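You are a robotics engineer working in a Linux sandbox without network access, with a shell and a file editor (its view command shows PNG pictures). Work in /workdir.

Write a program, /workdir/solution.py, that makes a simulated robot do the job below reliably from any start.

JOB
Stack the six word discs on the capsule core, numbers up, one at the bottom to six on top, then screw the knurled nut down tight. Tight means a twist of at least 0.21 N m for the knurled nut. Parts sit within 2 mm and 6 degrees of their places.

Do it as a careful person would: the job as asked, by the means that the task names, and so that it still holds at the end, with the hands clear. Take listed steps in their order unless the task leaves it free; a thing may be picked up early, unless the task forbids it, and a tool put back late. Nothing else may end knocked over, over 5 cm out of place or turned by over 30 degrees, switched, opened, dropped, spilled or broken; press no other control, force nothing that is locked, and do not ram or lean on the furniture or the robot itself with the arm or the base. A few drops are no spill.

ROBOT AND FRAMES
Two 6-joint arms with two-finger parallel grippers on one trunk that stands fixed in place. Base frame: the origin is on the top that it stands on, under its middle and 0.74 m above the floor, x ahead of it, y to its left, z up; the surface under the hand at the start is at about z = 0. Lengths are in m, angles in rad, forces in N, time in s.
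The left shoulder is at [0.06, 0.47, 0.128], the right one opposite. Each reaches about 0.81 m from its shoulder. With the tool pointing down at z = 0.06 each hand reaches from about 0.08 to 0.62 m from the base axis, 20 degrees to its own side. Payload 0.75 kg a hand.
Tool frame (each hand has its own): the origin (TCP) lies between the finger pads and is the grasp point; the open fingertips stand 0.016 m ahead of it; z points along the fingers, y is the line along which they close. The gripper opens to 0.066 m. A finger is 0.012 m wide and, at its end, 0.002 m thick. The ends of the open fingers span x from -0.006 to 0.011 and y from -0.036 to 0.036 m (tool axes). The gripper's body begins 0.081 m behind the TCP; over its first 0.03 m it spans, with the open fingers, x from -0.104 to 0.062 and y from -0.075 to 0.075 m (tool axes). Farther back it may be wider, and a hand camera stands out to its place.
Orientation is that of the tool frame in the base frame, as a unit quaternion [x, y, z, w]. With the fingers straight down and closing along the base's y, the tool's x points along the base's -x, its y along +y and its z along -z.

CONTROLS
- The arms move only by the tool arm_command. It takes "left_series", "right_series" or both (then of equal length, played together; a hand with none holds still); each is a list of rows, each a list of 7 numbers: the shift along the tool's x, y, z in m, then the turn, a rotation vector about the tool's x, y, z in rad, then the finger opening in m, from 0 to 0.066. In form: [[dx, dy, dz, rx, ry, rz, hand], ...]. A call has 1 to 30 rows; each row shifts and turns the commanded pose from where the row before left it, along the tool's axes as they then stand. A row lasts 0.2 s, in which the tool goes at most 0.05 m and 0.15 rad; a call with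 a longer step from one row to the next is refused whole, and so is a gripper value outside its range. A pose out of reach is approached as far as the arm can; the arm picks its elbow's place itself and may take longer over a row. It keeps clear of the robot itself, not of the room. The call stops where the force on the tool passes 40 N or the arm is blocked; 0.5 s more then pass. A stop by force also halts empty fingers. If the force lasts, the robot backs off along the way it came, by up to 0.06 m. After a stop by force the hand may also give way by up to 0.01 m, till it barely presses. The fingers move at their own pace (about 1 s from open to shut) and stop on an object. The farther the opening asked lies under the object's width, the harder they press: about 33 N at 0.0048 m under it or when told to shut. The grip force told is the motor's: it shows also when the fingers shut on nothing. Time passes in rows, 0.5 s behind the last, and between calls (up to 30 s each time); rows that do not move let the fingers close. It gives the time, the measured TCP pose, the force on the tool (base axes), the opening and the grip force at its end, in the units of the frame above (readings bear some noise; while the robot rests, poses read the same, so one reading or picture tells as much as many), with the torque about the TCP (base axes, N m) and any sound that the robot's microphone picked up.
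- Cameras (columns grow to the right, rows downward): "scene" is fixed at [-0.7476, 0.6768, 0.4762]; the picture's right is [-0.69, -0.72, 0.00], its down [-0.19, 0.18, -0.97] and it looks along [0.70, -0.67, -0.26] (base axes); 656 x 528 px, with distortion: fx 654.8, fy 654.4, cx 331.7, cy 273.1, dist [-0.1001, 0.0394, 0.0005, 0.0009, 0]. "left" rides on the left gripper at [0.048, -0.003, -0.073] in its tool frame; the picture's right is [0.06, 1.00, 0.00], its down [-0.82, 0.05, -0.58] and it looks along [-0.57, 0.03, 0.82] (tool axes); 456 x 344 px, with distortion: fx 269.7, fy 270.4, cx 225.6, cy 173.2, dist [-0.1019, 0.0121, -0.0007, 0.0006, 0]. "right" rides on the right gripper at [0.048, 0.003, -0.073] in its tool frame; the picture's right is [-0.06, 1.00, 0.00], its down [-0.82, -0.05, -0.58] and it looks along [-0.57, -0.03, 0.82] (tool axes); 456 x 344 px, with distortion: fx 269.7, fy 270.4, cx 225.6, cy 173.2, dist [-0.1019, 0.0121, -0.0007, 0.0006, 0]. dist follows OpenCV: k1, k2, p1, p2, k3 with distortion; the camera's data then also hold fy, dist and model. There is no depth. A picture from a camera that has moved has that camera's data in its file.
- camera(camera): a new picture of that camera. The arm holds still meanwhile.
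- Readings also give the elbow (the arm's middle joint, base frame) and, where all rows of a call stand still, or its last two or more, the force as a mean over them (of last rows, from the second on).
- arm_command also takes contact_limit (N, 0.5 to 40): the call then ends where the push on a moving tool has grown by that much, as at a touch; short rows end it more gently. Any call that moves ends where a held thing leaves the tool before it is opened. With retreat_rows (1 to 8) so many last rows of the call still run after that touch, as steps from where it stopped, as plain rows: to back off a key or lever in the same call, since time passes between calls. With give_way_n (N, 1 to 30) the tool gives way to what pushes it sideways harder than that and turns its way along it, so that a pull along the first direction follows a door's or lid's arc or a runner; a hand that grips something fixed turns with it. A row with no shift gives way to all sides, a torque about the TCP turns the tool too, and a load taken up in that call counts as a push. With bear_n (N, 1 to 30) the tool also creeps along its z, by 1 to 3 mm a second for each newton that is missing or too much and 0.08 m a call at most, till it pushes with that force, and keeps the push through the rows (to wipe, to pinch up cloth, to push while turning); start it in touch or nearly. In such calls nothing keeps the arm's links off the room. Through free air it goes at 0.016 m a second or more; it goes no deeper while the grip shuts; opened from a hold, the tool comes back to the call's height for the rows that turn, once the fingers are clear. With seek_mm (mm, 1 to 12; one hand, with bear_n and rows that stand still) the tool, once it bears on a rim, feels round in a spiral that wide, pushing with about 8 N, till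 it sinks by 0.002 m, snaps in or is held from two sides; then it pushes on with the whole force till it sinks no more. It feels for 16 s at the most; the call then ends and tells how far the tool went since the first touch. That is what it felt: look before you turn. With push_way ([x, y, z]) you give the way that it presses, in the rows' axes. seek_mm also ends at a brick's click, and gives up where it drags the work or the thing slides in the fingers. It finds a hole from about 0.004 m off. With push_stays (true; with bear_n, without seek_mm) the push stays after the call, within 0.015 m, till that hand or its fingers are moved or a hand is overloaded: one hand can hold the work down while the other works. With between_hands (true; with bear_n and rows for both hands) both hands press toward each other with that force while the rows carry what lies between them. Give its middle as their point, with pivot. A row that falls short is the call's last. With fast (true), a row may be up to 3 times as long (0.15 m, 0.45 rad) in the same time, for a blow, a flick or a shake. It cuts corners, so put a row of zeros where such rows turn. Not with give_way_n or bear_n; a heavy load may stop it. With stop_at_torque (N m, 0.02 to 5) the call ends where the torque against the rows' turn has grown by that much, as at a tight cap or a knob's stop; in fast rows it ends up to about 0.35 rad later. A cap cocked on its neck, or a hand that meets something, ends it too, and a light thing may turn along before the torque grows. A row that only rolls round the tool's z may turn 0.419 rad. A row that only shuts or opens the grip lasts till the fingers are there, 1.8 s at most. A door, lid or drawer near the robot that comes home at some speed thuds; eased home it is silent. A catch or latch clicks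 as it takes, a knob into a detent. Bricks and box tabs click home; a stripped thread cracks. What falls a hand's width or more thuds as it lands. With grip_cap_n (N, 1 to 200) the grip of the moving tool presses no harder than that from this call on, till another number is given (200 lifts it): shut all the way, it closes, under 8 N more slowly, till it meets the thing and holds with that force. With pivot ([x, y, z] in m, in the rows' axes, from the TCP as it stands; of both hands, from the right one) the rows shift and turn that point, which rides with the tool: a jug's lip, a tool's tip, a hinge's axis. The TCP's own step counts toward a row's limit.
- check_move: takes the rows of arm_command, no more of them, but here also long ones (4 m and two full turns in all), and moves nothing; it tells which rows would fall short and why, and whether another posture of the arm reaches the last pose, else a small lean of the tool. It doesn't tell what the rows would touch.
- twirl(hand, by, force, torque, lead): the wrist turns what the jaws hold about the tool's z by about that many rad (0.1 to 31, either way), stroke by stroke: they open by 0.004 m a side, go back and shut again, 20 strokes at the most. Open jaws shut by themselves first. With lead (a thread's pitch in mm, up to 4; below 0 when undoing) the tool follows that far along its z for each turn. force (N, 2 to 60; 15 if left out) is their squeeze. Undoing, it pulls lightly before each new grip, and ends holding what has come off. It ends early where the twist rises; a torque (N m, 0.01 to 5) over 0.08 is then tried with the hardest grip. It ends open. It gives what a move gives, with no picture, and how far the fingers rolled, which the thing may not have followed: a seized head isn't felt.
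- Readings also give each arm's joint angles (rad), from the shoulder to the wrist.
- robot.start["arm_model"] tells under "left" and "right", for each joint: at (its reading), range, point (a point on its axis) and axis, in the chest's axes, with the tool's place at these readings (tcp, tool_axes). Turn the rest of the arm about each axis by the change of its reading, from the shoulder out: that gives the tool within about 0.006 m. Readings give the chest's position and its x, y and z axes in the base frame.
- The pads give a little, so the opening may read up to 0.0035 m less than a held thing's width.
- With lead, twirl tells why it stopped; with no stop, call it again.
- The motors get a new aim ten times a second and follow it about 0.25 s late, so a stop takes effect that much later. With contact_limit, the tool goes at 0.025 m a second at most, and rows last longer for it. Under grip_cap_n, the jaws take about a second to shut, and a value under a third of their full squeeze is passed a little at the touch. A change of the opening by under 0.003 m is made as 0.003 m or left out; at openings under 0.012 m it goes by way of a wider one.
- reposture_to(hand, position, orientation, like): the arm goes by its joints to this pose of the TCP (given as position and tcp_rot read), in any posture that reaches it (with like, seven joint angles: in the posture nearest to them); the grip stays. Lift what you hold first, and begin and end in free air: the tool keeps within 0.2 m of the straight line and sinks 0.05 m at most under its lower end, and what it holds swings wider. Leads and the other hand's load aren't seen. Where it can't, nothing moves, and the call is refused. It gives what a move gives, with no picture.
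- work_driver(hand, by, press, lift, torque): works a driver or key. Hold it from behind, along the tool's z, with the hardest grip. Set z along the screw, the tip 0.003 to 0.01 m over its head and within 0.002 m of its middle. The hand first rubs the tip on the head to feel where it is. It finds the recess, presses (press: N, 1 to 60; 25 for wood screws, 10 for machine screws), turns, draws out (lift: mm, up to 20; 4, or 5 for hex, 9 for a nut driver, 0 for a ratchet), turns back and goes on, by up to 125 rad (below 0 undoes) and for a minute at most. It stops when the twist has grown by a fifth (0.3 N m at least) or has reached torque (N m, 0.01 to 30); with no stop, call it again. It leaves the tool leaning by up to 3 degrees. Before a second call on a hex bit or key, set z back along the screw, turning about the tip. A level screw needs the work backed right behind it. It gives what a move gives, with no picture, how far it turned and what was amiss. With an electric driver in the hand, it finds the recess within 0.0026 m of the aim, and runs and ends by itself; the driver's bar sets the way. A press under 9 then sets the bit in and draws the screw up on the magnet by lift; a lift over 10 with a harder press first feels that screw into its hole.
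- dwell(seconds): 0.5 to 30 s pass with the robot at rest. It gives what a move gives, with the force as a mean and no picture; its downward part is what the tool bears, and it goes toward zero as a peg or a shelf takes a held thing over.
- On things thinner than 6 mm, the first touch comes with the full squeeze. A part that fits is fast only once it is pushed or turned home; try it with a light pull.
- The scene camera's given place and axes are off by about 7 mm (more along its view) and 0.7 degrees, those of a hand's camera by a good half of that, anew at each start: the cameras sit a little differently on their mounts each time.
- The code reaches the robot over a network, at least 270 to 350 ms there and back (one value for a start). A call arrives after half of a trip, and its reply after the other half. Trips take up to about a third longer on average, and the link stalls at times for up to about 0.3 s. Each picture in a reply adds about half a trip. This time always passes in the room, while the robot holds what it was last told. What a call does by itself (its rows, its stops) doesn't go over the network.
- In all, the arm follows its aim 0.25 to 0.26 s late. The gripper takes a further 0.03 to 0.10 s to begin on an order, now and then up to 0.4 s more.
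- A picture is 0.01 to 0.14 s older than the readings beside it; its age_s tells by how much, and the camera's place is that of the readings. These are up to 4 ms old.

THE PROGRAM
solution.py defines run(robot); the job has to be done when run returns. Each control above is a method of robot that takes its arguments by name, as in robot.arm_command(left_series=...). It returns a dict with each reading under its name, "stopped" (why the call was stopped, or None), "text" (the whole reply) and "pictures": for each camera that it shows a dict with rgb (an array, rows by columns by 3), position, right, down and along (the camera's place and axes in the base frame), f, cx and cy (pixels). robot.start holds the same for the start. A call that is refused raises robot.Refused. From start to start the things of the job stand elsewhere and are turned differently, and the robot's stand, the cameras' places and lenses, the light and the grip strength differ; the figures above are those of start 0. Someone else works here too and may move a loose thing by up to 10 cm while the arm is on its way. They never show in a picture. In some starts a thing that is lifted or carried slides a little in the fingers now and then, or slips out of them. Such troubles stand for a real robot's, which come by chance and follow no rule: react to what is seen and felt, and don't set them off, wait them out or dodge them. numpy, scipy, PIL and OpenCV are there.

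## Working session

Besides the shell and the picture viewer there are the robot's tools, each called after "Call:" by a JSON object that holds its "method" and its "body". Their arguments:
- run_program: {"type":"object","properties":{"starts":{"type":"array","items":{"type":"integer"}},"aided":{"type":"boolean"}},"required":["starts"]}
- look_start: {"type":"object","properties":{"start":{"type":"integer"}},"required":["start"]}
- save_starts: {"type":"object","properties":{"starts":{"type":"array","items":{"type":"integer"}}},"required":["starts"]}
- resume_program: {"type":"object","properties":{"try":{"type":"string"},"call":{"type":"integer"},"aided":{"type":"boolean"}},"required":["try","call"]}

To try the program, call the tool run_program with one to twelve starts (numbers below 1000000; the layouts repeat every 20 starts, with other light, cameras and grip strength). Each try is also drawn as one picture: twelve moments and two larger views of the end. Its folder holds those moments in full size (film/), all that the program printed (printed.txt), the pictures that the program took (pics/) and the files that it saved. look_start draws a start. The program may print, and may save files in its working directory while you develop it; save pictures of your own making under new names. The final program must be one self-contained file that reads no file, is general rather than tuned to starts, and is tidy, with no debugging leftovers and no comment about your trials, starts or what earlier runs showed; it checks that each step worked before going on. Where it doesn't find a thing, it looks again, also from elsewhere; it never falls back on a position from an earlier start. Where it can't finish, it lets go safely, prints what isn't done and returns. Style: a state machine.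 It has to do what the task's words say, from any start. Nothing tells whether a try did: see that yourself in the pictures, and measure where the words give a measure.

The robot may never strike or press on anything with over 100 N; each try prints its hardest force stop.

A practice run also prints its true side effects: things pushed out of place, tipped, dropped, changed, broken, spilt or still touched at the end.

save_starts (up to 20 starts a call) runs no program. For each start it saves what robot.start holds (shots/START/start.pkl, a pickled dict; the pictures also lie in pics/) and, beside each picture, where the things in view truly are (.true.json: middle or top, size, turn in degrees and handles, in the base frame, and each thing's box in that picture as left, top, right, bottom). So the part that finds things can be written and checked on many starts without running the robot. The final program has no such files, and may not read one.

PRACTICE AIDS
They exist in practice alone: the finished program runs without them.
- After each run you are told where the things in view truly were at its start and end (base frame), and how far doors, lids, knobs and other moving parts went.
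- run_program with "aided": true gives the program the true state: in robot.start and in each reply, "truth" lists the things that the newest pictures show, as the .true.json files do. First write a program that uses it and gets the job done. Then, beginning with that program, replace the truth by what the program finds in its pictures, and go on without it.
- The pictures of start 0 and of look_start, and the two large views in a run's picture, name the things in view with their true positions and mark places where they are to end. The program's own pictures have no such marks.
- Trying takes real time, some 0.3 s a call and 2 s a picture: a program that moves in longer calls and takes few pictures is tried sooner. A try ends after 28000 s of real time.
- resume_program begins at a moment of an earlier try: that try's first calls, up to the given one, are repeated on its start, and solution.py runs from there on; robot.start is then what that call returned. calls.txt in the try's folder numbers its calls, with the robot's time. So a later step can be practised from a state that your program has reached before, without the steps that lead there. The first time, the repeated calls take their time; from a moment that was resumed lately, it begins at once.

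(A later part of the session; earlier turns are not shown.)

Call:
{"method": "run_program", "body": {"starts": [5,13,0,7], "aided": true}}

```text
start 5: the program ran to its end; ended at 646 s after 481 calls; force stops 0; side effects: none; picture: runs/019_start5/film.png
truly, at the start (base frame, m): word disc middle [0.208, -0.022, 0.019], turned -44.0 degrees; word disc middle [0.29, -0.045, 0.019], turned -62.0 degrees; word disc middle [0.179, 0.03, 0.019], turned -53.0 degrees; word disc middle [0.231, 0.06, 0.019], turned -80.0 degrees; word disc middle [0.238, -0.074, 0.019], turned -35.0 degrees; word disc middle [0.26, 0.008, 0.019], turned -71.0 degrees; knurled nut middle [0.372, -0.236, 0.007], turned 162.0 degrees; disc stand middle [0.234, -0.007, 0.01], turned -60.0 degrees; capsule core middle [0.285, -0.15, 0.028], turned -90.0 degrees; capsule leaflet middle [0.525, -0.24, 0.133], turned -97.0 degrees
truly, at the end (base frame, m): word disc middle [0.285, -0.15, 0.024], turned -46.0 degrees; word disc middle [0.285, -0.15, 0.026], turned -60.0 degrees; word disc middle [0.285, -0.15, 0.029], turned -50.0 degrees; word disc middle [0.285, -0.15, 0.032], turned -80.0 degrees; word disc middle [0.285, -0.15, 0.035], turned -39.0 degrees; word disc middle [0.285, -0.15, 0.038], turned -76.0 degrees; knurled nut middle [0.285, -0.15, 0.047], turned -131.0 degrees; capsule core middle [0.285, -0.15, 0.028], turned -92.0 degrees; capsule leaflet middle [0.525, -0.24, 0.133], turned -97.0 degrees; boxed capsule kit middle [0.573, -0.617, 0.066], turned -89.0 degrees; disc stand middle [0.234, -0.008, 0.01], turned -61.0 degrees
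3 3.3] M [-16.  12.  14.]
   [458] roll q7 -2.430 lead 0.018 at [ 282.1 -147.3   57.3] F [2.9 1.4 2.7] M [-16.  14.  15.]
   [459] roll q7 -2.393 lead 0.021 at [ 282.  -147.3   57.3] F [ 1.  -3.1 -0.2] M [ 14. -17.  13.]
   [459] twists [ 9.  9. 14. 17.]
== TIGHTEN part 7 [459] t 612.1 cpu 23
   [460] grip 66 gap 65.9 force 0.1 at [ 281.3 -146.8   57.5]
   [460] settle True miss [-0.7  0.5  0.2] F [1.7 2.8 1.2]
   [461] roll q7 -2.700 lead 0.001 at [ 280.7 -146.4   57.4] F [ 0.2 -1.3  1. ] M [  8. -11.   4.]
   [462] holder s0.81 v0.81 [ 282.3 -147.    -0.8] ax [0. 0.]
   [462] nut s0.91 v1.00 marks 0.057 in holder [ 0.1 -0.4 53.5]  disc [ 285 -150   38] y-76 t0 | nut [ 285 -150   47] y-130 t0 | core [ 285 -150   28] y-92 t0
   [466] settle True miss [-0.4 -1.1  0.7] F [-2.3 -0.7 -3.2]
   [467] grip 0 gap 26.9 force 20.8 at [ 280.9 -148.3   61.5]
   [468] roll q7 -2.695 lead 0.028 at [ 280.9 -148.2   61.7] F [-2.1 -1.3 -0.9] M [ 3. -8. 23.]
   [469] roll q7 -2.667 lead 0.040 at [ 280.9 -148.1   61.8] F [-0.9 -1.1  0.9] M [-3. -6. 25.]
   [470] roll q7 -2.617 lead 0.030 at [ 280.9 -148.    61.9] F [-1.9 -0.7 -0.3] M [ 0. -5. 27.]
   [471] roll q7 -2.577 lead 0.029 at [ 280.9 -147.8   62. ] F [-1.8 -0.7  0.5] M [ 0. -2. 21.]
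   [472] roll q7 -2.536 lead 0.029 at [ 281.4 -147.5   62.1] F [-1.1 -0.2  0.3] M [-13.   7.  21.]
   [473] roll q7 -2.491 lead 0.024 at [ 281.4 -147.4   62.1] F [-0.7 -1.5  0.5] M [ 2. -3. 18.]
   [474] roll q7 -2.444 lead 0.017 at [ 281.4 -147.4   62.2] F [-0.4  1.5 -0.8] M [-2. 13. 12.]
   [475] grip 66 gap 65.9 force 0.0 at [ 282.8 -148.3   62.4]
   [475] twists [ 9.  9. 14. 17. 20.]
== INSPECT part 7 [475] t 632.7 cpu 23
   [476] r -> [ 282.3 -177.   110. ] err [-0.6 -1.  -1.8] [-0.2  0.2 -0.7] F [5.  6.1 0.2] gap 65.9
   [478] r -> [ 282.3 -147.   140. ] err [ 1.   0.6 -0.6] [-0.2  0.1  0.2] F [-3.3 -6.8 -2.5] gap 65.9
   [479] holder s0.97 v0.98 [ 280.7 -145.6   -0.9] ax [-0.5 -0. ] tilt [-1.6 -0.4  0. ]
   [479] holder s0.97 v0.69 [ 279.6 -145.6   -1.1] ax [0. 0.]
   [479] nut s0.98 v1.00 marks 0.048 in holder [ 0.5 -1.7 58.3]  disc [ 285 -150   38] y-76 t0 | nut [ 285 -150   47] y-131 t0 | core [ 285 -150   28] y-92 t0
   [479] inspected s0.98 v1.00 top [ 0.5 -1.7 58.3] 0.04823969677090645
== FINISH part 7 [479] t 640.8 cpu 24
   [480] grip 66 gap 65.9 force 0.1 at [ 283.4 -146.1  139.6]
   [481] r -> [ 240. -380.  220.] err [-1.1 -0.5 -2.2] [ 0.7 -0.2  0.2] F [4.1 2.  2.6] gap 65.9
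Not done: screwing the knurled nut down tight

start 13: the program ran to its end; ended at 606 s after 424 calls; force stops 0; side effects: none; picture: runs/019_start13/film.png
truly, at the start (base frame, m): word disc middle [0.144, 0.131, 0.019], turned -72.0 degrees; word disc middle [0.206, 0.073, 0.019], turned -90.0 degrees; word disc middle [0.142, 0.191, 0.019], turned -81.0 degrees; word disc middle [0.202, 0.193, 0.019], turned -108.0 degrees; word disc middle [0.146, 0.071, 0.019], turned -63.0 degrees; word disc middle [0.204, 0.133, 0.019], turned -99.0 degrees; knurled nut middle [0.173, -0.083, 0.007], turned -179.0 degrees; capsule core middle [0.285, 0.05, 0.028], turned -90.0 degrees; capsule leaflet middle [0.476, -0.021, 0.133], turned -87.0 degrees; disc stand middle [0.174, 0.132, 0.01], turned -88.0 degrees
truly, at the end (base frame, m): word disc middle [0.285, 0.05, 0.024], turned -74.0 degrees; word disc middle [0.285, 0.05, 0.026], turned -84.0 degrees; word disc middle [0.285, 0.05, 0.029], turned -78.0 degrees; word disc middle [0.285, 0.05, 0.032], turned -104.0 degrees; word disc middle [0.285, 0.05, 0.035], turned -67.0 degrees; word disc middle [0.285, 0.05, 0.038], turned -102.0 degrees; knurled nut middle [0.285, 0.05, 0.047], turned -127.0 degrees; disc stand middle [0.174, 0.132, 0.01], turned -88.0 degrees; boxed capsule kit middle [0.573, -0.417, 0.066], turned -89.0 degrees; boxed capsule kit middle [0.577, -0.42, 0.022], turned -90.0 degrees; boxed capsule kit middle [0.582, -0.543, 0.022], turned -88.0 degrees; capsule leaflet middle [0.476, -0.021, 0.133], turned -87.0 degrees
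-2.218 lead 0.075 at [286.5  50.7  59.8] F [-2.  -0.6 -0.6] M [  1. -15.  46.]
   [403] twists [40.]
== TIGHTEN part 7 [403] t 569.6 cpu 22
   [404] grip 66 gap 65.5 force 0.1 at [286.1  50.5  59.8]
   [404] settle True miss [-0.4 -0.2  0. ] F [-0.1  2.  -0.8]
   [405] roll q7 -2.689 lead 0.014 at [286.3  50.1  59.5] F [ 0.8 -1.2  0. ] M [-7. -5.  1.]
   [406] holder s0.84 v0.60 [286.9  50.1   0.1] ax [ 0. -0.]
   [406] nut s0.87 v1.00 marks 0.055 in holder [-0.7 -0.  53.8]  disc [285  50  38] y-101 t0 | nut [285  50  47] y-125 t0 | core [285  50  28] y-92 t0
   [406] settle True miss [ 0.2 -1.  -1.1] F [ 0.8 -1.2  0. ]
   [407] grip 0 gap 26.9 force 33.0 at [286.4  50.9  59.4]
   [408] roll q7 -2.677 lead 0.042 at [286.4  50.9  59.4] F [ 0.4 -1.5 -0.1] M [12. 12. 20.]
   [409] roll q7 -2.661 lead 0.066 at [286.4  50.8  59.4] F [ 0.3 -1.5 -0.2] M [20.  9. 35.]
   [410] roll q7 -2.615 lead 0.060 at [286.5  50.9  59.4] F [-0.1 -2.1  2.4] M [27. 10. 38.]
   [411] roll q7 -2.575 lead 0.060 at [286.6  51.1  59.4] F [-2.6  4.7  1. ] M [-16. -14.  38.]
   [412] roll q7 -2.534 lead 0.059 at [286.6  50.6  59.4] F [ 1.3 -2.4  1.8] M [23.  3. 36.]
   [413] roll q7 -2.487 lead 0.052 at [286.6  50.6  59.4] F [-1.2  1.3  0.2] M [-11.  -8.  34.]
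   [414] roll q7 -2.445 lead 0.050 at [286.7  50.9  59.4] F [-1.3  1.6 -0.4] M [-21. -14.  26.]
   [415] roll q7 -2.403 lead 0.048 at [286.7  50.6  59.4] F [ 0.1 -2.4  0.4] M [15.  5. 22.]
   [416] roll q7 -2.362 lead 0.047 at [286.8  51.   59.5] F [-0.7  2.   0. ] M [-19. -13.  19.]
   [417] grip 66 gap 65.8 force 0.1 at [286.6  50.8  59.5]
   [417] twists [40. 32.]
== INSPECT part 7 [417] t 588.8 cpu 22
   [419] l -> [286.9  80.1 110. ] err [-2.2  1.1 -2. ] [ 0.5  0.  -0.4] F [ 3.3 -5.5 -0.4] gap 65.8
   [421] l -> [286.9  50.1 140. ] err [ 1.2 -1.2  0.1] [-0.3  0.   0.2] F [-3.4  6.8 -1.4] gap 65.8
   [422] holder s0.93 v0.89 [288.4  50.4   0.2] ax [-0.9  0.1] tilt [-0.9  1.2  0. ]
   [422] holder s0.93 v0.62 [286.1  50.6   0.1] ax [ 0. -0.]
   [422] nut s0.98 v1.00 marks 0.068 in holder [ 0.2  0.1 55.1]  disc [285  50  38] y-102 t0 | nut [285  50  47] y-127 t0 | core [285  50  28] y-92 t0
   [422] inspected s0.98 v1.00 top [ 0.2  0.1 55.1] 0.06754038482904434
== FINISH part 7 [422] t 599.7 cpu 22
   [423] grip 66 gap 65.8 force 0.1 at [288.3  48.1 140.4]
   [424] l -> [240. 380. 220.] err [-7.3  1.9 -2.8] [-0.2 -0.4 -0.2] F [ 3.5 -2.8  3.2] gap 65.8
Done: six discs are stacked and the nut has taken a twist of about 0.40 N m.

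start 0: the program ran to its end; ended at 635 s after 414 calls; force stops 0; side effects: none; picture: runs/019_start0/film.png
truly, at the start (base frame, m): word disc middle [0.131, 0.087, 0.019], turned -76.0 degrees; word disc middle [0.189, 0.025, 0.019], turned -94.0 degrees; word disc middle [0.134, 0.147, 0.019], turned -85.0 degrees; word disc middle [0.194, 0.145, 0.019], turned -112.0 degrees; word disc middle [0.129, 0.027, 0.019], turned -67.0 degrees; word disc middle [0.191, 0.085, 0.019], turned -103.0 degrees; knurled nut middle [0.052, -0.247, 0.007], turned 82.0 degrees; capsule leaflet middle [0.381, -0.201, 0.133], turned -85.0 degrees; capsule core middle [0.185, -0.15, 0.028], turned -90.0 degrees; disc stand middle [0.161, 0.086, 0.01], turned -92.0 degrees
truly, at the end (base frame, m): word disc middle [0.185, -0.15, 0.024], turned -83.0 degrees; word disc middle [0.185, -0.15, 0.026], turned -100.0 degrees; word disc middle [0.185, -0.15, 0.029], turned -89.0 degrees; word disc middle [0.185, -0.15, 0.032], turned -116.0 degrees; word disc middle [0.185, -0.15, 0.035], turned -73.0 degrees; word disc middle [0.185, -0.15, 0.038], turned -114.0 degrees; knurled nut middle [0.185, -0.15, 0.047], turned 136.0 degrees; capsule leaflet middle [0.381, -0.201, 0.133], turned -85.0 degrees; capsule core middle [0.185, -0.15, 0.028], turned -92.0 degrees; boxed capsule kit middle [0.473, -0.617, 0.066], turned -89.0 degrees; disc stand middle [0.161, 0.087, 0.01], turned -92.0 degrees; boxed capsule kit middle [0.477, -0.62, 0.022], turned -90.0 degrees
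u 27
   [395] grip 66 gap 65.8 force 0.1 at [ 184.  -142.    61.1]
   [395] settle True miss [-1.3  0.4 -0.1] F [1.9 1.4 0.9]
   [396] roll q7 -2.697 lead 0.014 at [ 183.  -142.6   61. ] F [-0.3 -0.7 -0.7] M [ 18. -11.   4.]
   [397] holder s0.75 v0.78 [ 180.8 -143.1    0.2] ax [-0. -0.]
   [397] nut s0.86 v1.00 marks 0.038 in holder [ 0.9  0.2 55.4]  disc [ 185 -150   38] y-110 t0 | nut [ 185 -150   47] y141 t0 | core [ 185 -150   28] y-89 t0
   [399] settle True miss [-0.2 -0.5 -1.1] F [1.7 5.5 0.6]
   [400] grip 0 gap 26.9 force 33.7 at [ 180.5 -144.4   59.5]
   [401] roll q7 -2.662 lead 0.027 at [ 180.3 -144.4   59.5] F [2.3 5.6 0.6] M [-8.  7. -1.]
   [402] roll q7 -2.638 lead 0.043 at [ 180.4 -144.5   59.5] F [ 2.8  4.6 -0.8] M [-11.  12.  13.]
   [403] roll q7 -2.595 lead 0.040 at [ 180.3 -144.4   59.4] F [3.  4.3 0.5] M [-2. 11. 13.]
   [404] roll q7 -2.561 lead 0.045 at [ 180.2 -144.4   59.4] F [1.4 2.  0.5] M [-5. 13. 20.]
   [405] roll q7 -2.527 lead 0.051 at [ 180.1 -144.4   59.4] F [ 1.1  2.6 -0.7] M [-3. 13. 29.]
   [406] roll q7 -2.497 lead 0.062 at [ 180.1 -144.3   59.4] F [ 3.   3.3 -0.7] M [ 5. 13. 36.]
   [407] roll q7 -2.467 lead 0.071 at [ 180.2 -144.2   59.4] F [ 2.2  3.6 -0.4] M [-2. 15. 46.]
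   [408] roll q7 -2.424 lead 0.068 at [ 180.5 -143.9   59.5] F [ 3.1  5.8 -0.5] M [-10.  20.  48.]
   !![409] arm_command: None {'time': 622.8, 'right hand out of reach, approached as far as the arm can': "row 1 (row 1: the arm can't take that pose from this posture; short by 0.0 m and 0.052 rad)"}
TIGHTEN, the knurled nut: a pose is out of the right arm's reach
== RECOVER part 7 [409] t 622.8 cpu 27
   [410] grip 66 gap 65.5 force 0.0 at [ 180.5 -144.    59.4]
== INSPECT part 7 [410] t 623.8 cpu 27
   [411] r -> [ 180.8 -173.1  110. ] err [-2.1 -1.6 -0.2] [-0.1  0.3 -0.6] F [ 1.8  6.4 -0.3] gap 65.5
   [412] holder s0.70 v1.00 [ 180.5 -142.5    0.7] ax [ 0.3 -0.9] tilt [-1.2  0.4  0. ]
   [412] holder s0.96 v0.68 [ 181.1 -144.2    0.1] ax [-0.  0.]
   [412] nut s0.81 v1.00 marks 0.031 in holder [-0.2 -2.  55.8]  disc [ 185 -150   38] y-114 t0 | nut [ 185 -150   47] y136 t0 | core [ 185 -150   28] y-92 t0
   [412] inspected s0.81 v1.00 top [-0.2 -2.  55.8] 0.03121458925306797
== FINISH part 7 [412] t 630.2 cpu 28
   [413] grip 66 gap 65.5 force 0.0 at [ 178.6 -174.9  109.7]
   [414] r -> [ 240. -380.  220.] err [-0.4 -1.5 -1.5] [0.1 0.1 0.6] F [-0.5 -0.1 -4. ] gap 65.5
Done: six discs are stacked and the nut has taken a twist of about 0.41 N m.

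start 7: the program ran to its end; ended at 627 s after 386 calls; force stops 0; side effects: none; picture: runs/019_start7/film.png
truly, at the start (base frame, m): word disc middle [0.197, 0.117, 0.019], turned -67.0 degrees; word disc middle [0.264, 0.064, 0.019], turned -85.0 degrees; word disc middle [0.19, 0.176, 0.019], turned -76.0 degrees; word disc middle [0.25, 0.184, 0.019], turned -103.0 degrees; word disc middle [0.204, 0.057, 0.019], turned -58.0 degrees; word disc middle [0.257, 0.124, 0.019], turned -94.0 degrees; knurled nut middle [0.238, -0.355, 0.007], turned -22.0 degrees; capsule core middle [0.235, -0.1, 0.028], turned -90.0 degrees; disc stand middle [0.227, 0.12, 0.01], turned -83.0 degrees; capsule leaflet middle [0.484, -0.015, 0.133], turned -100.0 degrees
truly, at the end (base frame, m): word disc middle [0.235, -0.1, 0.023], turned -70.0 degrees; word disc middle [0.235, -0.1, 0.026], turned -83.0 degrees; word disc middle [0.235, -0.1, 0.029], turned -77.0 degrees; word disc middle [0.235, -0.099, 0.032], turned -105.0 degrees; word disc middle [0.235, -0.099, 0.035], turned -57.0 degrees; word disc middle [0.234, -0.1, 0.038], turned -96.0 degrees; knurled nut middle [0.238, -0.45, 0.007], turned -18.0 degrees; capsule core middle [0.235, -0.1, 0.028], turned -90.0 degrees; disc stand middle [0.226, 0.12, 0.01], turned -84.0 degrees; boxed capsule kit middle [0.523, -0.567, 0.066], turned -89.0 degrees; boxed capsule kit middle [0.527, -0.57, 0.022], turned -90.0 degrees
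0] note 7[178 189  27]
   [361] l -> [259.1 162.9 170. ] err [ 1.6 -0.9 -1.1] [0.1 0.3 0.3] F [-3.   4.8 -3.1] gap 66.0
   [362] note 
   [363] l -> [259.1 232.9 170. ] err [ 1.1  0.6 -1.5] [-0.2 -0.2 -0. ] F [ 3.9 -4.3  0.6] gap 66.0
   [364] note 7[190 197  29] 7[263 206  37]
   [365] l -> [232.7 -70.6 110. ] err [-1.1 -0.5  0.8] [ 0.6 -0.2 -0. ] F [-4.3  9.7 -1.9] gap 66.0
   [366] holder s0.82 v1.00 [ 234.1 -108.5    0.6] ax [0.2 0.5] tilt [0.8 1.5 0. ]
   [366] note 
   [366] arm left lean 0.16 target [263.2 205.9  36.6]
== PICK part 7 [366] t 582.1 cpu 49
   [367] l -> [263.2 205.2  75.2] err [-2.2  5.3  0.6] [-0.7 -0.2  0.5] F [0.  0.4 3. ] gap 48.0
   [368] note 
PICK, the knurled nut: it does not show where it was seen before
== RECOVER part 7 [368] t 587.5 cpu 50
   [369] grip 66 gap 66.0 force 0.1 at [261.3 210.7  74.8]
== FIND_PART part 7 [369] t 590.5 cpu 50
   [370] l -> [234.5 -77.5 110. ] err [-3.1  0.6 -3.1] [ 1.  -0.5  0.3] F [-2.5 11.  -2.2] gap 66.0
   [371] holder s0.82 v1.00 [ 233.3 -107.4    0.7] ax [0.  0.1] tilt [0.9 1.5 0. ]
   [371] note 
   [371] arm left lean 0.20 target [190.1 197.4  29.1]
== PICK part 7 [371] t 594.8 cpu 51
   [372] l -> [190.1 196.9  75.2] err [ 0.7 -2.   2.5] [-1.2  0.3  0.6] F [ 0.6 -0.7  2. ] gap 48.0
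   [373] note 
PICK, the knurled nut: it does not show where it was seen before
== RECOVER part 7 [373] t 600.2 cpu 52
   [374] grip 66 gap 66.0 force 0.1 at [191.1 194.9  76.8]
== FIND_PART part 7 [374] t 603.3 cpu 52
   [375] l -> [190.8 159.9 170. ] err [ 0.6 -0.1  1.1] [ 0.6 -0.6  0.5] F [-1.1  5.2 -1.6] gap 66.0
   [376] note 
   [377] l -> [190.8 229.9 170. ] err [-2.7 -1.1 -1.8] [-0.4  0.3 -0.2] F [ 1.6 -4.6  1. ] gap 66.0
   [378] note 7[178 184   2] 7[258 202  24]
   [379] l -> [258.5 166.5 170. ] err [4.1 2.5 4.4] [ 0.4 -0.2 -0. ] F [-2.2  5.  -3.2] gap 66.0
   [380] note 
   [381] l -> [258.5 236.5 170. ] err [ 0.  -1.3 -1.8] [-0.5  0.2  0.2] F [ 3.5 -3.4  1. ] gap 66.0
   [382] note 7[184 192  14]
   [382] arm left lean 0.20 target [183.9 191.7  13.7]
== PICK part 7 [382] t 615.5 cpu 56
   [383] l -> [183.9 191.2  75.2] err [-2.2  0.1 -2.2] [0.2 0.  0.1] F [-0.6 -1.6  1.7] gap 48.0
   [384] note 
PICK, the knurled nut: it does not show where it was seen before
== FINISH part 7 [384] t 619.6 cpu 57
   [385] grip 66 gap 66.0 force 0.0 at [181.7 191.9  72.2]
   [386] l -> [240. 380. 220.] err [-0.7  4.1  3.1] [-0.   0.2  0.2] F [-0.5 -0.8 -2.9] gap 66.0
Not done: screwing the knurled nut down tight
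```

```bash
cd /workdir; for r in 5 13 0 7; do echo start $r; grep -E "LEARN|^[A-Z_]+, |SET_DOWN" runs/019_start$r/printed.txt | cut -c1-120; done; sed -n '/== SEAT_NUT/,$p' runs/019_start5/printed.txt | grep -v "settle\|holder s\|grip 66" | cut -c1-190 | head -150
```

```text
start 5
   [58] LEARN [ 0.1  0.7 -4.4] True -> aim [0.  0.4 0. ]
   [87] LEARN [ 0.2  0.8 -4.9] True -> aim [0.  0.6 0. ]
   [131] LEARN [-0.5  0.9 -0.1] False -> aim [0.4 0.4 0. ]
   [165] LEARN [ 0.4  0.7 -4.7] True -> aim [0.4 0.6 0. ]
   [193] LEARN [ 0.5  0.5 -4.2] True -> aim [0.4 0.6 0. ]
   [236] LEARN [0.3 1.6 0. ] False -> aim [0.4 0.4 0. ]
   [262] LEARN [ 0.5  0.6 -4.3] True -> aim [0.4 0.4 0. ]
   [305] LEARN [ 0.6  0.7 -4.3] True -> aim [0.6 0.6 0. ]
start 13
   [40] LEARN [ 0.3  0.  -5.4] True -> aim [0.2 0.  0. ]
   [86] LEARN [ 0.8 -2.  -4.4] True -> aim [0.2 0.  0. ]
   [134] LEARN [ 1.3 -1.6 -4.9] True -> aim [ 0.8 -1.2  0. ]
   [165] LEARN [ 0.5 -1.7 -0. ] False -> aim [ 0.8 -0.8  0. ]
   [187] LEARN [ 0.9 -1.3  0.3] False -> aim [ 0.4 -0.2  0. ]
   [202] LEARN [ 0.8 -0.7 -5.3] True -> aim [ 0.8 -0.6  0. ]
   [240] LEARN [ 1.7 -1.4  0.2] False -> aim [ 0.6 -0.4  0. ]
   [252] LEARN [ 0.9 -1.3  0.1] False -> aim [ 0.6 -0.2  0. ]
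   [277] LEARN [ 0.6  0.4 -4.4] True -> aim [0.6 0.  0. ]
   [304] LEARN [ 0.7  0.3 -4.8] True -> aim [0.6 0.  0. ]
start 0
   [66] LEARN [-0.1 -0.1 -5. ] True -> aim [0. 0. 0.]
   [94] LEARN [ 0.1 -0.4 -4.2] True -> aim [ 0.  -0.2  0. ]
   [129] LEARN [ 0.5  0.6 -4.9] True -> aim [0.2 0.2 0. ]
   [162] LEARN [-0.  -0.1 -5. ] True -> aim [0.2 0.  0. ]
   [203] LEARN [ 0.4  0.1 -4.6] True -> aim [0.2 0.  0. ]
   [252] LEARN [ 0.1  0.2 -4.5] True -> aim [0.2 0.2 0. ]
TIGHTEN, the knurled nut: a pose is out of the right arm's reach
start 7
   [53] LEARN [ 0.2  0.3 -8.5] True -> aim [0.  0.2 0. ]
   [108] LEARN [-0.7 -1.9 -4.1] True -> aim [ 0.  -0.2  0. ]
   [143] LEARN [-0.4 -0.1 -4.1] True -> aim [-0.2  0.   0. ]
   [169] LEARN [-0.7  0.7 -3.7] True -> aim [-0.4  0.4  0. ]
   [199] LEARN [ 0.3 -0.5 -5.1] True -> aim [ 0.  -0.4  0. ]
   [249] LEARN [-1.   1.3 -3.7] True -> aim [-0.6  0.8  0. ]
PICK, the knurled nut: it does not show where it was seen before
PICK, the knurled nut: it does not show where it was seen before
PICK, the knurled nut: it does not show where it was seen before
PICK, the knurled nut: it does not show where it was seen before
PICK, the knurled nut: it does not show where it was seen before
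PICK, the knurled nut: it does not show where it was seen before
PICK, the knurled nut: it does not show where it was seen before
PICK, the knurled nut: it does not show where it was seen before
PICK, the knurled nut: it does not show where it was seen before
PICK, the knurled nut: it does not show where it was seen before
== SEAT_NUT part 7 [343] t 420.6 cpu 20
   [343]     e [ 0.4  0.7 -0.5] F [0.1 2.5 1.7]
   [344]     e [ 0.4  0.2 -0.7] F [ 1.   2.6 -0.1]
   [345]     e [-0.2  0.3 -1.4] F [1.8 2.8 0.5]
   [346]     e [-0.1  0.2 -1.6] F [-1.3 -1.   1.3]
   [347]     e [ 0.1  0.3 -1.7] F [-0.8 -0.5  3.6]
   [348]     e [ 0.6  0.  -1.5] F [-0.2  1.7  6.1]
   [349] held s0.95 v0.73 [ 1.5 -0.4  7.5] ax [0.7 1. ]
   [349]     e [ 0.7 -0.3 -0.6] F [-0.2  1.7  6.1]
   [350] roll q7 2.688 lead 0.010 at [ 282.6 -147.4   67.5] F [-0.7 -1.8  4.1] M [-8. -5.  8.]
== RUN_DOWN part 7 [350] t 429.8 cpu 20
   [352] roll q7 -2.693 lead -0.010 at [ 282.3 -146.2   67.3] F [2.1 2.2 1.8] M [-16.   9.   1.]
   [353] nut s0.95 v1.00 marks 0.054 in holder [ 0.7 -0.  62. ]  disc [ 285 -150   38] y-73 t0 | nut [ 285 -150   53] y-24 t0 | core [ 285 -150   28] y-91 t0
   [356] grip 0 gap 27.2 force 13.3 at [ 281.7 -147.8   61.1]
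   [357] roll q7 2.691 lead 0.005 at [ 282.1 -147.6   59. ] F [-0.7 -1.5  4.7] M [13. -8.  4.]
== RUN_DOWN part 7 [357] t 444.5 cpu 20
   [359] roll q7 -2.692 lead -0.011 at [ 280.6 -148.1   55.8] F [-1.7 -1.1  0.6] M [ 9.  1. -5.]
   [360] nut s0.93 v1.00 marks 0.069 in holder [ 0.3 -0.5 59.7]  disc [ 285 -150   38] y-74 t0 | nut [ 285 -150   52] y36 t0 | core [ 285 -150   28] y-92 t0
   [364] grip 0 gap 27.3 force 13.6 at [ 280.9 -147.8   60.9]
   [365] roll q7 2.698 lead 0.004 at [ 282.2 -147.1   61.7] F [-2.6 -3.1  0.4] M [ 20. -13.   4.]
== RUN_DOWN part 7 [365] t 460.4 cpu 21
   [367] roll q7 -2.685 lead -0.010 at [ 282.7 -147.1   62. ] F [-0.4 -0.3 -0.5] M [ 1. -8.  2.]
   [368] nut s0.94 v1.00 marks 0.053 in holder [ 0.4 -0.1 59.6]  disc [ 285 -151   38] y-72 t0 | nut [ 285 -150   51] y93 t0 | core [ 285 -150   28] y-90 t0
   [371] grip 0 gap 27.3 force 14.1 at [ 280.9 -148.    56.8]
   [372] roll q7 2.690 lead 0.002 at [ 281.  -147.4   57.2] F [0.7 1.1 0.3] M [ 22. -19.  -2.]
== RUN_DOWN part 7 [372] t 476.8 cpu 21
   [374] roll q7 -2.684 lead -0.011 at [ 279.6 -148.2   57.2] F [-0.5  0.2 -1. ] M [13. -8. -3.]
   [375] nut s0.93 v1.00 marks 0.061 in holder [ 0.3 -0.5 57.9]  disc [ 285 -150   38] y-73 t0 | nut [ 285 -150   50] y156 t0 | core [ 285 -150   28] y-90 t0
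   [378] grip 0 gap 27.3 force 13.7 at [ 280.9 -147.8   60.7]
   [379] roll q7 2.692 lead 0.006 at [ 281.6 -146.7   61.7] F [-1.4 -2.7  0. ] M [ 19. -12.   1.]
== RUN_DOWN part 7 [379] t 493.2 cpu 21
   [381] roll q7 -2.690 lead -0.006 at [ 282.  -146.9   62. ] F [-0.9 -1.1 -0.4] M [ 14. -11.  -2.]
   [382] nut s0.95 v1.00 marks 0.056 in holder [ 0.2 -0.5 56.2]  disc [ 285 -151   38] y-73 t0 | nut [ 285 -150   49] y-148 t0 | core [ 285 -150   28] y-90 t0
   [385] grip 0 gap 27.4 force 12.7 at [ 281.4 -147.6   58.4]
   [386] roll q7 2.688 lead 0.013 at [ 281.9 -147.1   58.2] F [ 1.4  1.3 -0.7] M [ 15. -23.   6.]
== RUN_DOWN part 7 [386] t 508.1 cpu 21
   [388] roll q7 -2.697 lead -0.001 at [ 281.1 -147.9   57.5] F [2.3 4.2 0.8] M [-10.   1.   4.]
   [389] nut s0.92 v1.00 marks 0.060 in holder [ 2.5  0.7 58.4]  disc [ 285 -150   38] y-73 t0 | nut [ 285 -150   48] y-95 t0 | core [ 285 -150   28] y-91 t0
   [392] grip 0 gap 27.2 force 13.5 at [ 284.5 -146.4   61.6]
   [393] roll q7 2.687 lead 0.009 at [ 282.7 -145.5   61.9] F [-3.7 -2.7 -0.6] M [-4. 15.  1.]
== RUN_DOWN part 7 [393] t 525.6 cpu 22
   [395] roll q7 -2.697 lead -0.006 at [ 284.6 -145.6   61.8] F [-3.6 -3.2 -1.2] M [ 7. -8.  3.]
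   [396] nut s0.92 v1.00 marks 0.045 in holder [ 0.2 -0.1 54.2]  disc [ 285 -150   38] y-74 t0 | nut [ 285 -150   47] y-43 t0 | core [ 285 -150   28] y-90 t0
   [405] grip 0 gap 26.9 force 14.4 at [ 280.  -148.5   56.7]
   !![406] arm_command: stopped in row 6 (right hand): the torque grew by the amount asked; the commanded pose is now the measured one {'time': 544.6}
   [406] roll q7 -1.269 lead 0.000 at [ 280.5 -146.    57.4] F [ 0.5  1.1 -0.5] M [-12.  -2.   2.]
== TIGHTEN part 7 [406] t 544.6 cpu 22
   [408] roll q7 -2.702 lead -0.002 at [ 279.4 -145.8   57.4] F [-0.8  0.2  0.3] M [-4. -8.  5.]
   [409] nut s0.94 v1.00 marks 0.063 in holder [ 0.1 -0.3 53.8]  disc [ 285 -150   38] y-72 t0 | nut [ 285 -150   47] y-124 t0 | core [ 285 -150   28] y-89 t0
   [412] grip 0 gap 27.2 force 21.2 at [ 280.4 -149.    58.8]
   [413] roll q7 -2.683 lead 0.011 at [ 280.1 -148.8   58.9] F [ 4.4  5.9 -0.4] M [-16.   6.   4.]
   [414] roll q7 -2.662 lead 0.031 at [ 280.  -148.7   58.9] F [ 3.2  4.1 -0.1] M [-15.  10.  17.]
   [415] roll q7 -2.607 lead 0.016 at [ 279.5 -148.4   58.8] F [1.5 3.2 0. ] M [ 6. 13. 10.]
   [416] roll q7 -2.570 lead 0.019 at [ 279.4 -148.3   58.8] F [2.3 3.3 0. ] M [-14.  10.  14.]
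   [416] twists [9.]
== TIGHTEN part 7 [416] t 557.6 cpu 22
   [418] roll q7 -2.687 lead -0.007 at [ 279.9 -148.7   59. ] F [ 2.2  1.9 -2. ] M [ 5. -7.  4.]
   [419] nut s0.92 v1.00 marks 0.059 in holder [ 1.5  0.6 55.8]  disc [ 285 -150   38] y-74 t0 | nut [ 285 -150   47] y-127 t0 | core [ 285 -150   28] y-91 t0
   [423] grip 0 gap 27.0 force 21.0 at [ 283.5 -146.2   60. ]
   [424] roll q7 -2.671 lead 0.017 at [ 283.8 -146.2   60. ] F [-0.2 -1.   2.2] M [-14.   8.   6.]
   [425] roll q7 -2.636 lead 0.021 at [ 283.8 -146.2   60. ] F [-1.6 -1.9 -0.6] M [12.  3. 14.]
   [426] roll q7 -2.595 lead 0.020 at [ 284.4 -146.1   59.8] F [-0.3 -1.8  2.6] M [-13.  11.  23.]
   [427] roll q7 -2.545 lead 0.010 at [ 284.9 -146.3   59.8] F [ 0.7 -0.3  0.2] M [ 1. 11.  5.]
   [427] twists [9. 9.]
== TIGHTEN part 7 [427] t 571.2 cpu 22
   [429] roll q7 -2.700 lead 0.000 at [ 284.1 -145.7   59.8] F [-0.6 -0.9  0.5] M [-4.  4. -1.]
   [430] nut s0.93 v1.00 marks 0.048 in holder [ 0.8  0.3 55.5]  disc [ 285 -150   38] y-76 t0 | nut [ 285 -150   47] y-128 t0 | core [ 285 -150   28] y-92 t0
   [437] grip 0 gap 27.0 force 20.7 at [ 282.3 -146.8   62.7]
   [438] roll q7 -2.683 lead 0.028 at [ 282.3 -146.7   62.8] F [-1.7 -3.4 -0.6] M [14. -6. 19.]
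   [439] roll q7 -2.645 lead 0.030 at [ 282.4 -146.7   62.9] F [ 0.  -0.3  0.1] M [ 3.  1. 18.]
   [440] roll q7 -2.601 lead 0.026 at [ 282.5 -146.6   63. ] F [-1.  -3.5  0. ] M [10. -4. 20.]
   [441] roll q7 -2.559 lead 0.024 at [ 282.6 -146.6   63.1] F [-0.2 -0.8  0.4] M [ 1.  4. 19.]
   [442] roll q7 -2.519 lead 0.023 at [ 282.8 -146.5   63.2] F [-2.5 -3.1 -0.2] M [11. -3.  8.]
   [443] roll q7 -2.471 lead 0.016 at [ 282.9 -146.5   63.5] F [ 0.3 -2.2  0.5] M [ 2.  2. 10.]
   [444] roll q7 -2.430 lead 0.015 at [ 283.2 -146.5   63.7] F [ 0.1 -2.   1.3] M [ 4. -1. 10.]
   [444] twists [ 9.  9. 14.]
== TIGHTEN part 7 [444] t 592.4 cpu 23
   [446] roll q7 -2.696 lead 0.002 at [ 283.4 -146.3   64.1] F [-0.5 -1.8 -2.2] M [ 5. -7. -1.]
   [447] nut s0.94 v1.00 marks 0.050 in holder [ 1.9  1.2 56.8]  disc [ 285 -150   38] y-75 t0 | nut [ 285 -150   47] y-128 t0 | core [ 285 -150   28] y-91 t0
   [451] grip 0 gap 27.0 force 21.0 at [ 282.4 -146.8   57.8]
   [452] roll q7 -2.671 lead 0.019 at [ 282.3 -146.9   57.8] F [ 0.9 -0.3  0.7] M [31. -6. 10.]
   [453] roll q7 -2.646 lead 0.034 at [ 282.4 -147.    57.7] F [1.7 1.2 1.5] M [ 2. -1. 22.]
   [454] roll q7 -2.606 lead 0.034 at [ 282.4 -147.1   57.6] F [ 2.4  1.4 -0.6] M [ 10. -10.  21.]
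   [455] roll q7 -2.563 lead 0.031 at [ 282.3 -147.3   57.6] F [ 2.   0.  -1.1] M [ 5. -8. 22.]
   [456] roll q7 -2.516 lead 0.025 at [ 282.4 -147.3   57.5] F [ 2.1  0.8 -0.6] M [ 16. -10.  18.]
   [457] roll q7 -2.465 lead 0.013 at [ 282.2 -147.2   57.3] F [3.7 3.3 3.3] M [-16.  12.  14.]
   [458] roll q7 -2.430 lead 0.018 at [ 282.1 -147.3   57.3] F [2.9 1.4 2.7] M [-16.  14.  15.]
   [459] roll q7 -2.393 lead 0.021 at [ 282.  -147.3   57.3] F [ 1.  -3.1 -0.2] M [ 14. -17.  13.]
   [459] twists [ 9.  9. 14. 17.]
== TIGHTEN part 7 [459] t 612.1 cpu 23
   [461] roll q7 -2.700 lead 0.001 at [ 280.7 -146.4   57.4] F [ 0.2 -1.3  1. ] M [  8. -11.   4.]
   [462] nut s0.91 v1.00 marks 0.057 in holder [ 0.1 -0.4 53.5]  disc [ 285 -150   38] y-76 t0 | nut [ 285 -150   47] y-130 t0 | core [ 285 -150   28] y-92 t0
   [467] grip 0 gap 26.9 force 20.8 at [ 280.9 -148.3   61.5]
   [468] roll q7 -2.695 lead 0.028 at [ 280.9 -148.2   61.7] F [-2.1 -1.3 -0.9] M [ 3. -8. 23.]
   [469] roll q7 -2.667 lead 0.040 at [ 280.9 -148.1   61.8] F [-0.9 -1.1  0.9] M [-3. -6. 25.]
   [470] roll q7 -2.617 lead 0.030 at [ 280.9 -148.    61.9] F [-1.9 -0.7 -0.3] M [ 0. -5. 27.]
   [471] roll q7 -2.577 lead 0.029 at [ 280.9 -147.8   62. ] F [-1.8 -0.7  0.5] M [ 0. -2. 21.]
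   [472] roll q7 -2.536 lead 0.029 at [ 281.4 -147.5   62.1] F [-1.1 -0.2  0.3] M [-13.   7.  21.]
   [473] roll q7 -2.491 lead 0.024 at [ 281.4 -147.4   62.1] F [-0.7 -1.5  0.5] M [ 2. -3. 18.]
   [474] roll q7 -2.444 lead 0.017 at [ 281.4 -147.4   62.2] F [-0.4  1.5 -0.8] M [-2. 13. 12.]
   [475] twists [ 9.  9. 14. 17. 20.]
== INSPECT part 7 [475] t 632.7 cpu 23
   [476] r -> [ 282.3 -177.   110. ] err [-0.6 -1.  -1.8] [-0.2  0.2 -0.7] F [5.  6.1 0.2] gap 65.9
   [478] r -> [ 282.3 -147.   140. ] err [ 1.   0.6 -0.6] [-0.2  0.1  0.2] F [-3.3 -6.8 -2.5] gap 65.9
   [479] nut s0.98 v1.00 marks 0.048 in holder [ 0.5 -1.7 58.3]  disc [ 285 -150   38] y-76 t0 | nut [ 285 -150   47] y-131 t0 | core [ 285 -150   28] y-92 t0
   [479] inspected s0.98 v1.00 top [ 0.5 -1.7 58.3] 0.04823969677090645
== FINISH part 7 [479] t 640.8 cpu 24
   [481] r -> [ 240. -380.  220.] err [-1.1 -0.5 -2.2] [ 0.7 -0.2  0.2] F [4.1 2.  2.6] gap 65.9
Not done: screwing the knurled nut down tight
```

```bash
cd /workdir; cat dev/p9.py; sed -n '/== TIGHTEN/,$p' runs/019_start13/printed.txt | grep -v "settle\|holder s\|grip 66" | cut -c1-170 | head -24;  sed -n '/== TIGHTEN/,$p' runs/019_start0/printed.txt | grep -v "settle\|holder s\|grip 66" | cut -c1-170 | head -24; grep -m1 "grip 0" runs/019_start7/printed.txt
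```

```text
def state(a,tag):
    r=[x for x in LOG if x[0]=='arm_command'][-1][2]
    print('[%d] %-8s'%(CALLS[0],tag),mm(a.pose.position),'q7 %.3f lead %.3f'%(a.angles[5],a.command[5]-a.angles[5]),'F',a.force,'M',np.round(a.moment*100),'gap %.1f'%(a.gap*1000),r['right_grasp_force'],r['stopped'],'t',r['time'],[k for k in r if 'sound' in k or 'heard' in k])
def truth():
    return ' | '.join('%s %s y%.0f t%s'%(t['name'].split()[1][:4],(np.array(t['centre'])*1000).round().astype(int),t['yaw'],t['tilt']) for t in TRUTH['now'] or [] if t['name'] in('knurled nut','capsule core') or (t['name']=='word disc' and t['centre'][2]>0.0365))

def screw(robot,a,held,holder):
    hold=np.array([0.001,0,0]); turned=0
    def regrip():
        nonlocal holder
        a.grip(0.066); state(a,'  open')
        a.roll(-2.7-a.angles[5]); state(a,'  back')
        top=holder.place(UP*(0.0606-min(turned,35)*0.0002))
        p=a.look(); f=fit_part(p,NUT,upright(top),p.fingers,0.007,0.005); show('nut',f); show('in tool',f,a.pose); print(truth())
        h=fit_holder(p,holder,[f.pose.place(prism(DISC_RADIUS,-.036,0))],0.005,0.005); show('holder',h); holder=h.pose; show('in holder',f,upright(holder.position))
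        goal=np.r_[(f.pose.position-a.pose.axes@hold)[:2],holder.position[2]+0.059]
        a.settle(goal,.0012,.0015); state(a,'  settle')
    for k in range(18):
        q=a.angles[5]
        stop=a.roll(0.4-q,0.3,stop_at_torque=0.08,grip_cap_n=15,**({'bear_n':3} if k<2 else {})); state(a,'turn'); turned+=a.angles[5]-q; print('   turned %.1f'%turned)
        regrip()
        if stop: break
        a.grip(0.0); state(a,'  shut')
    a.grip(0.0,grip_cap_n=200); state(a,'hard')
    for k in range(24):
        a.roll(0.015 if k<16 else .05,rest=2); state(a,'tight')
        if k%4==3: a.look(); print(truth())
    a.grip(0.066); state(a,'open'); a.look(); print(truth())
def run(robot):
    VERBOSE[0]=True
    arms=[Arm(robot,s) for s in('left','right')]; T=robot.start['truth']; a=arms[1]; R=a.stance()
    print([t for t in T if t['name']=='knurled nut'])
    nut=[np.array(t['centre'])+[0,0,.007] for t in T if t['name']=='knurled nut'][0]
    core=[np.array(t['centre'])*[1,1,0] for t in T if t['name']=='capsule core'][0]
    a.calibrate(a.look()); print(mm(a.mounts))
    a.go(Pose(core+[0,-.03,.11],R)); p=a.look(); f=find_holder(p); show('holder',f); holder=a.level(f.pose)
    k=NUT; hold=np.array([0.0015,0,0.005]); P=upright(nut); a.opening=0.048
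    for attempt in range(4):
        a.travel(Pose(P.position+UP*.045-R@hold,R),0.1)
        p=a.look(); f=fit_part(p,k,P,p.fingers,0.015,0.02); show('over',f); P=f.pose
        a.go(Pose(P.position+UP*.012-R@hold,R),pace=.01)
        p=a.look(); f=fit_part(p,k,P,p.fingers,0.006,0.006); show('near',f); P=f.pose
        a.go(Pose(P.position-R@hold,R),pace=.006); a.settle(P.position-R@hold,.0008,.0015)
        p=a.look(); f=fit_part(p,k,P,p.fingers,0.004,0.004); show('at',f); show('tool',f,a.pose); P=f.pose
        a.settle(P.position-R@hold,.0008,.0015)
        a.grip(0.0); print('gap',a.gap, LOG[-1][2]['right_grasp_force'])
        p=a.look(); f=fit_part(p,k,P,p.fingers,0.003,0.003,0.02); show('shut',f,a.pose); held=a.pose.relative(f.pose)
        def goal(height): return Pose(holder.position+[0,0,CORE_TIP+height+NUT_HEIGHT]-R@held.position,R)
        try: a.travel(goal(0.03),0.095); break
        except Trouble: a.opening=0.048
    for st in range(2):
        p=a.look(); f=fit_part(p,k,a.pose.carry(held),p.fingers,0.003,0.003,0.02); show('held',f,a.pose); held=a.pose.relative(f.pose)
        covers=[f.pose.place(part_solid(k)),holder.place(prism(DISC_RADIUS,CORE_SEAT,CORE_SEAT+.018))]
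        h=fit_holder(p,holder,covers,(0.03,0.03,0.05) if st==0 else 0.005,0.01 if st==0 else 0.003); show('holder',h)
        holder=a.level(h.pose) if st==0 else h.pose
        if st==0: a.go(goal(.02),goal(.011),pace=.008)
    tip=holder.place(UP*CORE_TIP); off=a.pose.carry(held).place(-UP*NUT_HEIGHT)-a.pose.position
    for s in range(12):
        e=a.pose.position+off-tip; print('     e',mm(e),a.force,CALLS[0])
        if a.force[2]>5 and e[2]<.003: break
        a.nudge(-e*[1,1,0]*(e[2]>-.001)-UP*.002)
    a.look(); print(truth())
    a.send([],rest=2,bear_n=5,seek_mm=3); state(a,'seek'); print(LOG[-1][2].get('the right tool went since the first touch'),mm(a.pose.position+off-tip))
    a.look(); print(truth())
    screw(robot,a,held,holder)
== TIGHTEN part 7 [385] t 542.6 cpu 21
   [387] roll q7 -2.715 lead 0.013 at [286.2  51.4  59.7] F [-1.2  3.2 -0.7] M [-14. -10.  -3.]
   [388] nut s0.87 v1.00 marks 0.058 in holder [-0.7  0.2 53.1]  disc [285  50  38] y-97 t0 | nut [285  50  47] y-101 t0 | core [285  50  28] y-88 t0
   [389] grip 0 gap 26.6 force 33.2 at [286.3  51.1  59.7]
   [390] roll q7 -2.691 lead 0.028 at [286.4  50.9  59.7] F [ 0.4 -1.8  2. ] M [23. 12. -1.]
   [391] roll q7 -2.650 lead 0.027 at [286.3  51.1  59.8] F [-0.4  1.7 -0.5] M [-10.  -9.   9.]
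   [392] roll q7 -2.631 lead 0.048 at [286.3  51.1  59.8] F [-1.5  2.8  0.1] M [-2. -4. 21.]
   [393] roll q7 -2.586 lead 0.043 at [286.4  51.1  59.8] F [-2.7  5.1 -0.5] M [-19. -13.  21.]
   [394] roll q7 -2.552 lead 0.049 at [286.4  51.1  59.8] F [-1.   0.7  1. ] M [-12. -13.  24.]
   [395] roll q7 -2.512 lead 0.049 at [286.5  51.1  59.8] F [-1.3  0.9  0.4] M [-14. -13.  26.]
   [396] roll q7 -2.477 lead 0.054 at [286.5  51.1  59.8] F [-1.2  1.2  0.1] M [-10. -15.  25.]
   [397] roll q7 -2.439 lead 0.056 at [286.5  51.1  59.8] F [-1.3 -0.3 -0.5] M [-10. -14.  26.]
   [398] roll q7 -2.401 lead 0.058 at [286.5  51.   59.8] F [-0.9  1.2  0. ] M [ -6. -14.  33.]
   [399] roll q7 -2.366 lead 0.063 at [286.6  51.   59.8] F [-0.4  0.4 -0.3] M [ -6. -12.  32.]
   [400] roll q7 -2.331 lead 0.068 at [286.6  51.   59.8] F [-1.2 -0.1  0.2] M [-7. -9. 35.]
   [401] roll q7 -2.292 lead 0.069 at [286.6  50.9  59.8] F [-0.4 -0.4  0.3] M [  0. -11.  45.]
   [402] roll q7 -2.253 lead 0.071 at [286.5  50.8  59.8] F [-0.2 -0.7  0.4] M [  0. -13.  43.]
   [403] roll q7 -2.218 lead 0.075 at [286.5  50.7  59.8] F [-2.  -0.6 -0.6] M [  1. -15.  46.]
   [403] twists [40.]
== TIGHTEN part 7 [403] t 569.6 cpu 22
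   [405] roll q7 -2.689 lead 0.014 at [286.3  50.1  59.5] F [ 0.8 -1.2  0. ] M [-7. -5.  1.]
   [406] nut s0.87 v1.00 marks 0.055 in holder [-0.7 -0.  53.8]  disc [285  50  38] y-101 t0 | nut [285  50  47] y-125 t0 | core [285  50  28] y-92 t0
   [407] grip 0 gap 26.9 force 33.0 at [286.4  50.9  59.4]
   [408] roll q7 -2.677 lead 0.042 at [286.4  50.9  59.4] F [ 0.4 -1.5 -0.1] M [12. 12. 20.]
== TIGHTEN part 7 [350] t 533.4 cpu 26
   [352] roll q7 -2.695 lead -0.003 at [ 180.7 -144.    59.8] F [ 0.8  3.  -0.2] M [-22.   7.  -2.]
   [353] nut s0.86 v1.00 marks 0.042 in holder [ 0.4 -0.1 54.3]  disc [ 185 -150   38] y-109 t0 | nut [ 185 -150   47] y158 t0 | core [ 185 -150   28] y-89 t0
   [354] grip 0 gap 26.9 force 33.0 at [ 180.3 -143.9   59.8]
   [355] roll q7 -2.660 lead 0.002 at [ 180.3 -144.    59.8] F [0.7 2.1 0.7] M [-17.  11.  -5.]
   [356] roll q7 -2.639 lead 0.021 at [ 180.4 -144.    59.8] F [-0.2  0.7  1.7] M [-11.  18.  11.]
   [357] roll q7 -2.607 lead 0.029 at [ 180.4 -144.    59.8] F [1.6 1.2 1.3] M [-8. 14. 14.]
   [358] roll q7 -2.575 lead 0.037 at [ 180.4 -144.    59.8] F [-0.5 -2.2  0. ] M [25. -6. 28.]
   [359] roll q7 -2.530 lead 0.032 at [ 180.4 -144.    59.8] F [1.5 0.9 0.8] M [-10.  18.  23.]
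   [360] roll q7 -2.491 lead 0.033 at [ 180.4 -144.    59.8] F [0.4 0.9 1.3] M [-4. 16. 30.]
   [361] roll q7 -2.459 lead 0.041 at [ 180.4 -144.    59.8] F [-0.7 -1.8  0. ] M [32. -3. 31.]
   [362] roll q7 -2.420 lead 0.042 at [ 180.4 -144.    59.8] F [0.2 0.8 1. ] M [-8. 16. 32.]
   [363] roll q7 -2.382 lead 0.044 at [ 180.1 -144.2   59.8] F [-1.  -3.  -0.4] M [29. -2. 37.]
   [364] roll q7 -2.332 lead 0.034 at [ 180.1 -144.1   59.8] F [ 1.   0.5 -0.4] M [-5. 12. 32.]
   [365] roll q7 -2.295 lead 0.037 at [ 180.6 -144.    59.8] F [0.9 1.8 2.5] M [-18.   2.  35.]
   [366] roll q7 -2.247 lead 0.029 at [ 180.1 -144.2   59.8] F [-2.1 -2.6 -0.3] M [24. -4. 27.]
   [367] roll q7 -2.209 lead 0.031 at [ 180.1 -144.2   59.8] F [-0.2  1.8  0.1] M [-10.  15.  25.]
   [368] roll q7 -2.173 lead 0.035 at [ 180.3 -144.1   59.7] F [0.7 2.  3.2] M [-22.   5.  30.]
   [369] roll q7 -2.122 lead 0.024 at [ 180.5 -144.1   59.7] F [-0.4 -2.4 -0.2] M [ 22. -13.  25.]
   [369] twists [30.]
== TIGHTEN part 7 [369] t 560.8 cpu 26
   [371] roll q7 -2.694 lead -0.003 at [ 180.  -144.    59.5] F [ 0.5 -0.4  0.5] M [-5. -1.  2.]
   [372] nut s0.87 v1.00 marks 0.043 in holder [ 0.5  0.9 55.1]  disc [ 185 -150   38] y-114 t0 | nut [ 185 -150   47] y140 t0 | core [ 185 -150   28] y-92 t0
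   [373] grip 0 gap 26.9 force 33.2 at [ 181.  -144.2   59.5]
   [22] grip 0 gap 28.8 force 20.9 at [195.6 109.2  31.1]
```

```bash
cd /workdir; grep -h -i "twirl" runs/01[0-6]_start21/printed.txt | cut -c1-330 | head -30
```

```text
before twirl 36 tip [ 0.3 -0.1  0. ] off [ 0.  0. -0.]
   [37] twirl: None {'time': 355.9, 'fingers rolled': 7.261, 'strokes': 5}
   [39] twirl: None {'time': 439.5, 'fingers rolled': 6.301, 'strokes': 6}
   [41] twirl: the twist at the wrist rose to the torque asked for {'time': 487.8, 'fingers rolled': 0.0, 'strokes': 2}
   [43] twirl: the twist at the wrist rose to the torque asked for {'time': 500.9, 'fingers rolled': 0.0, 'strokes': 2}
```

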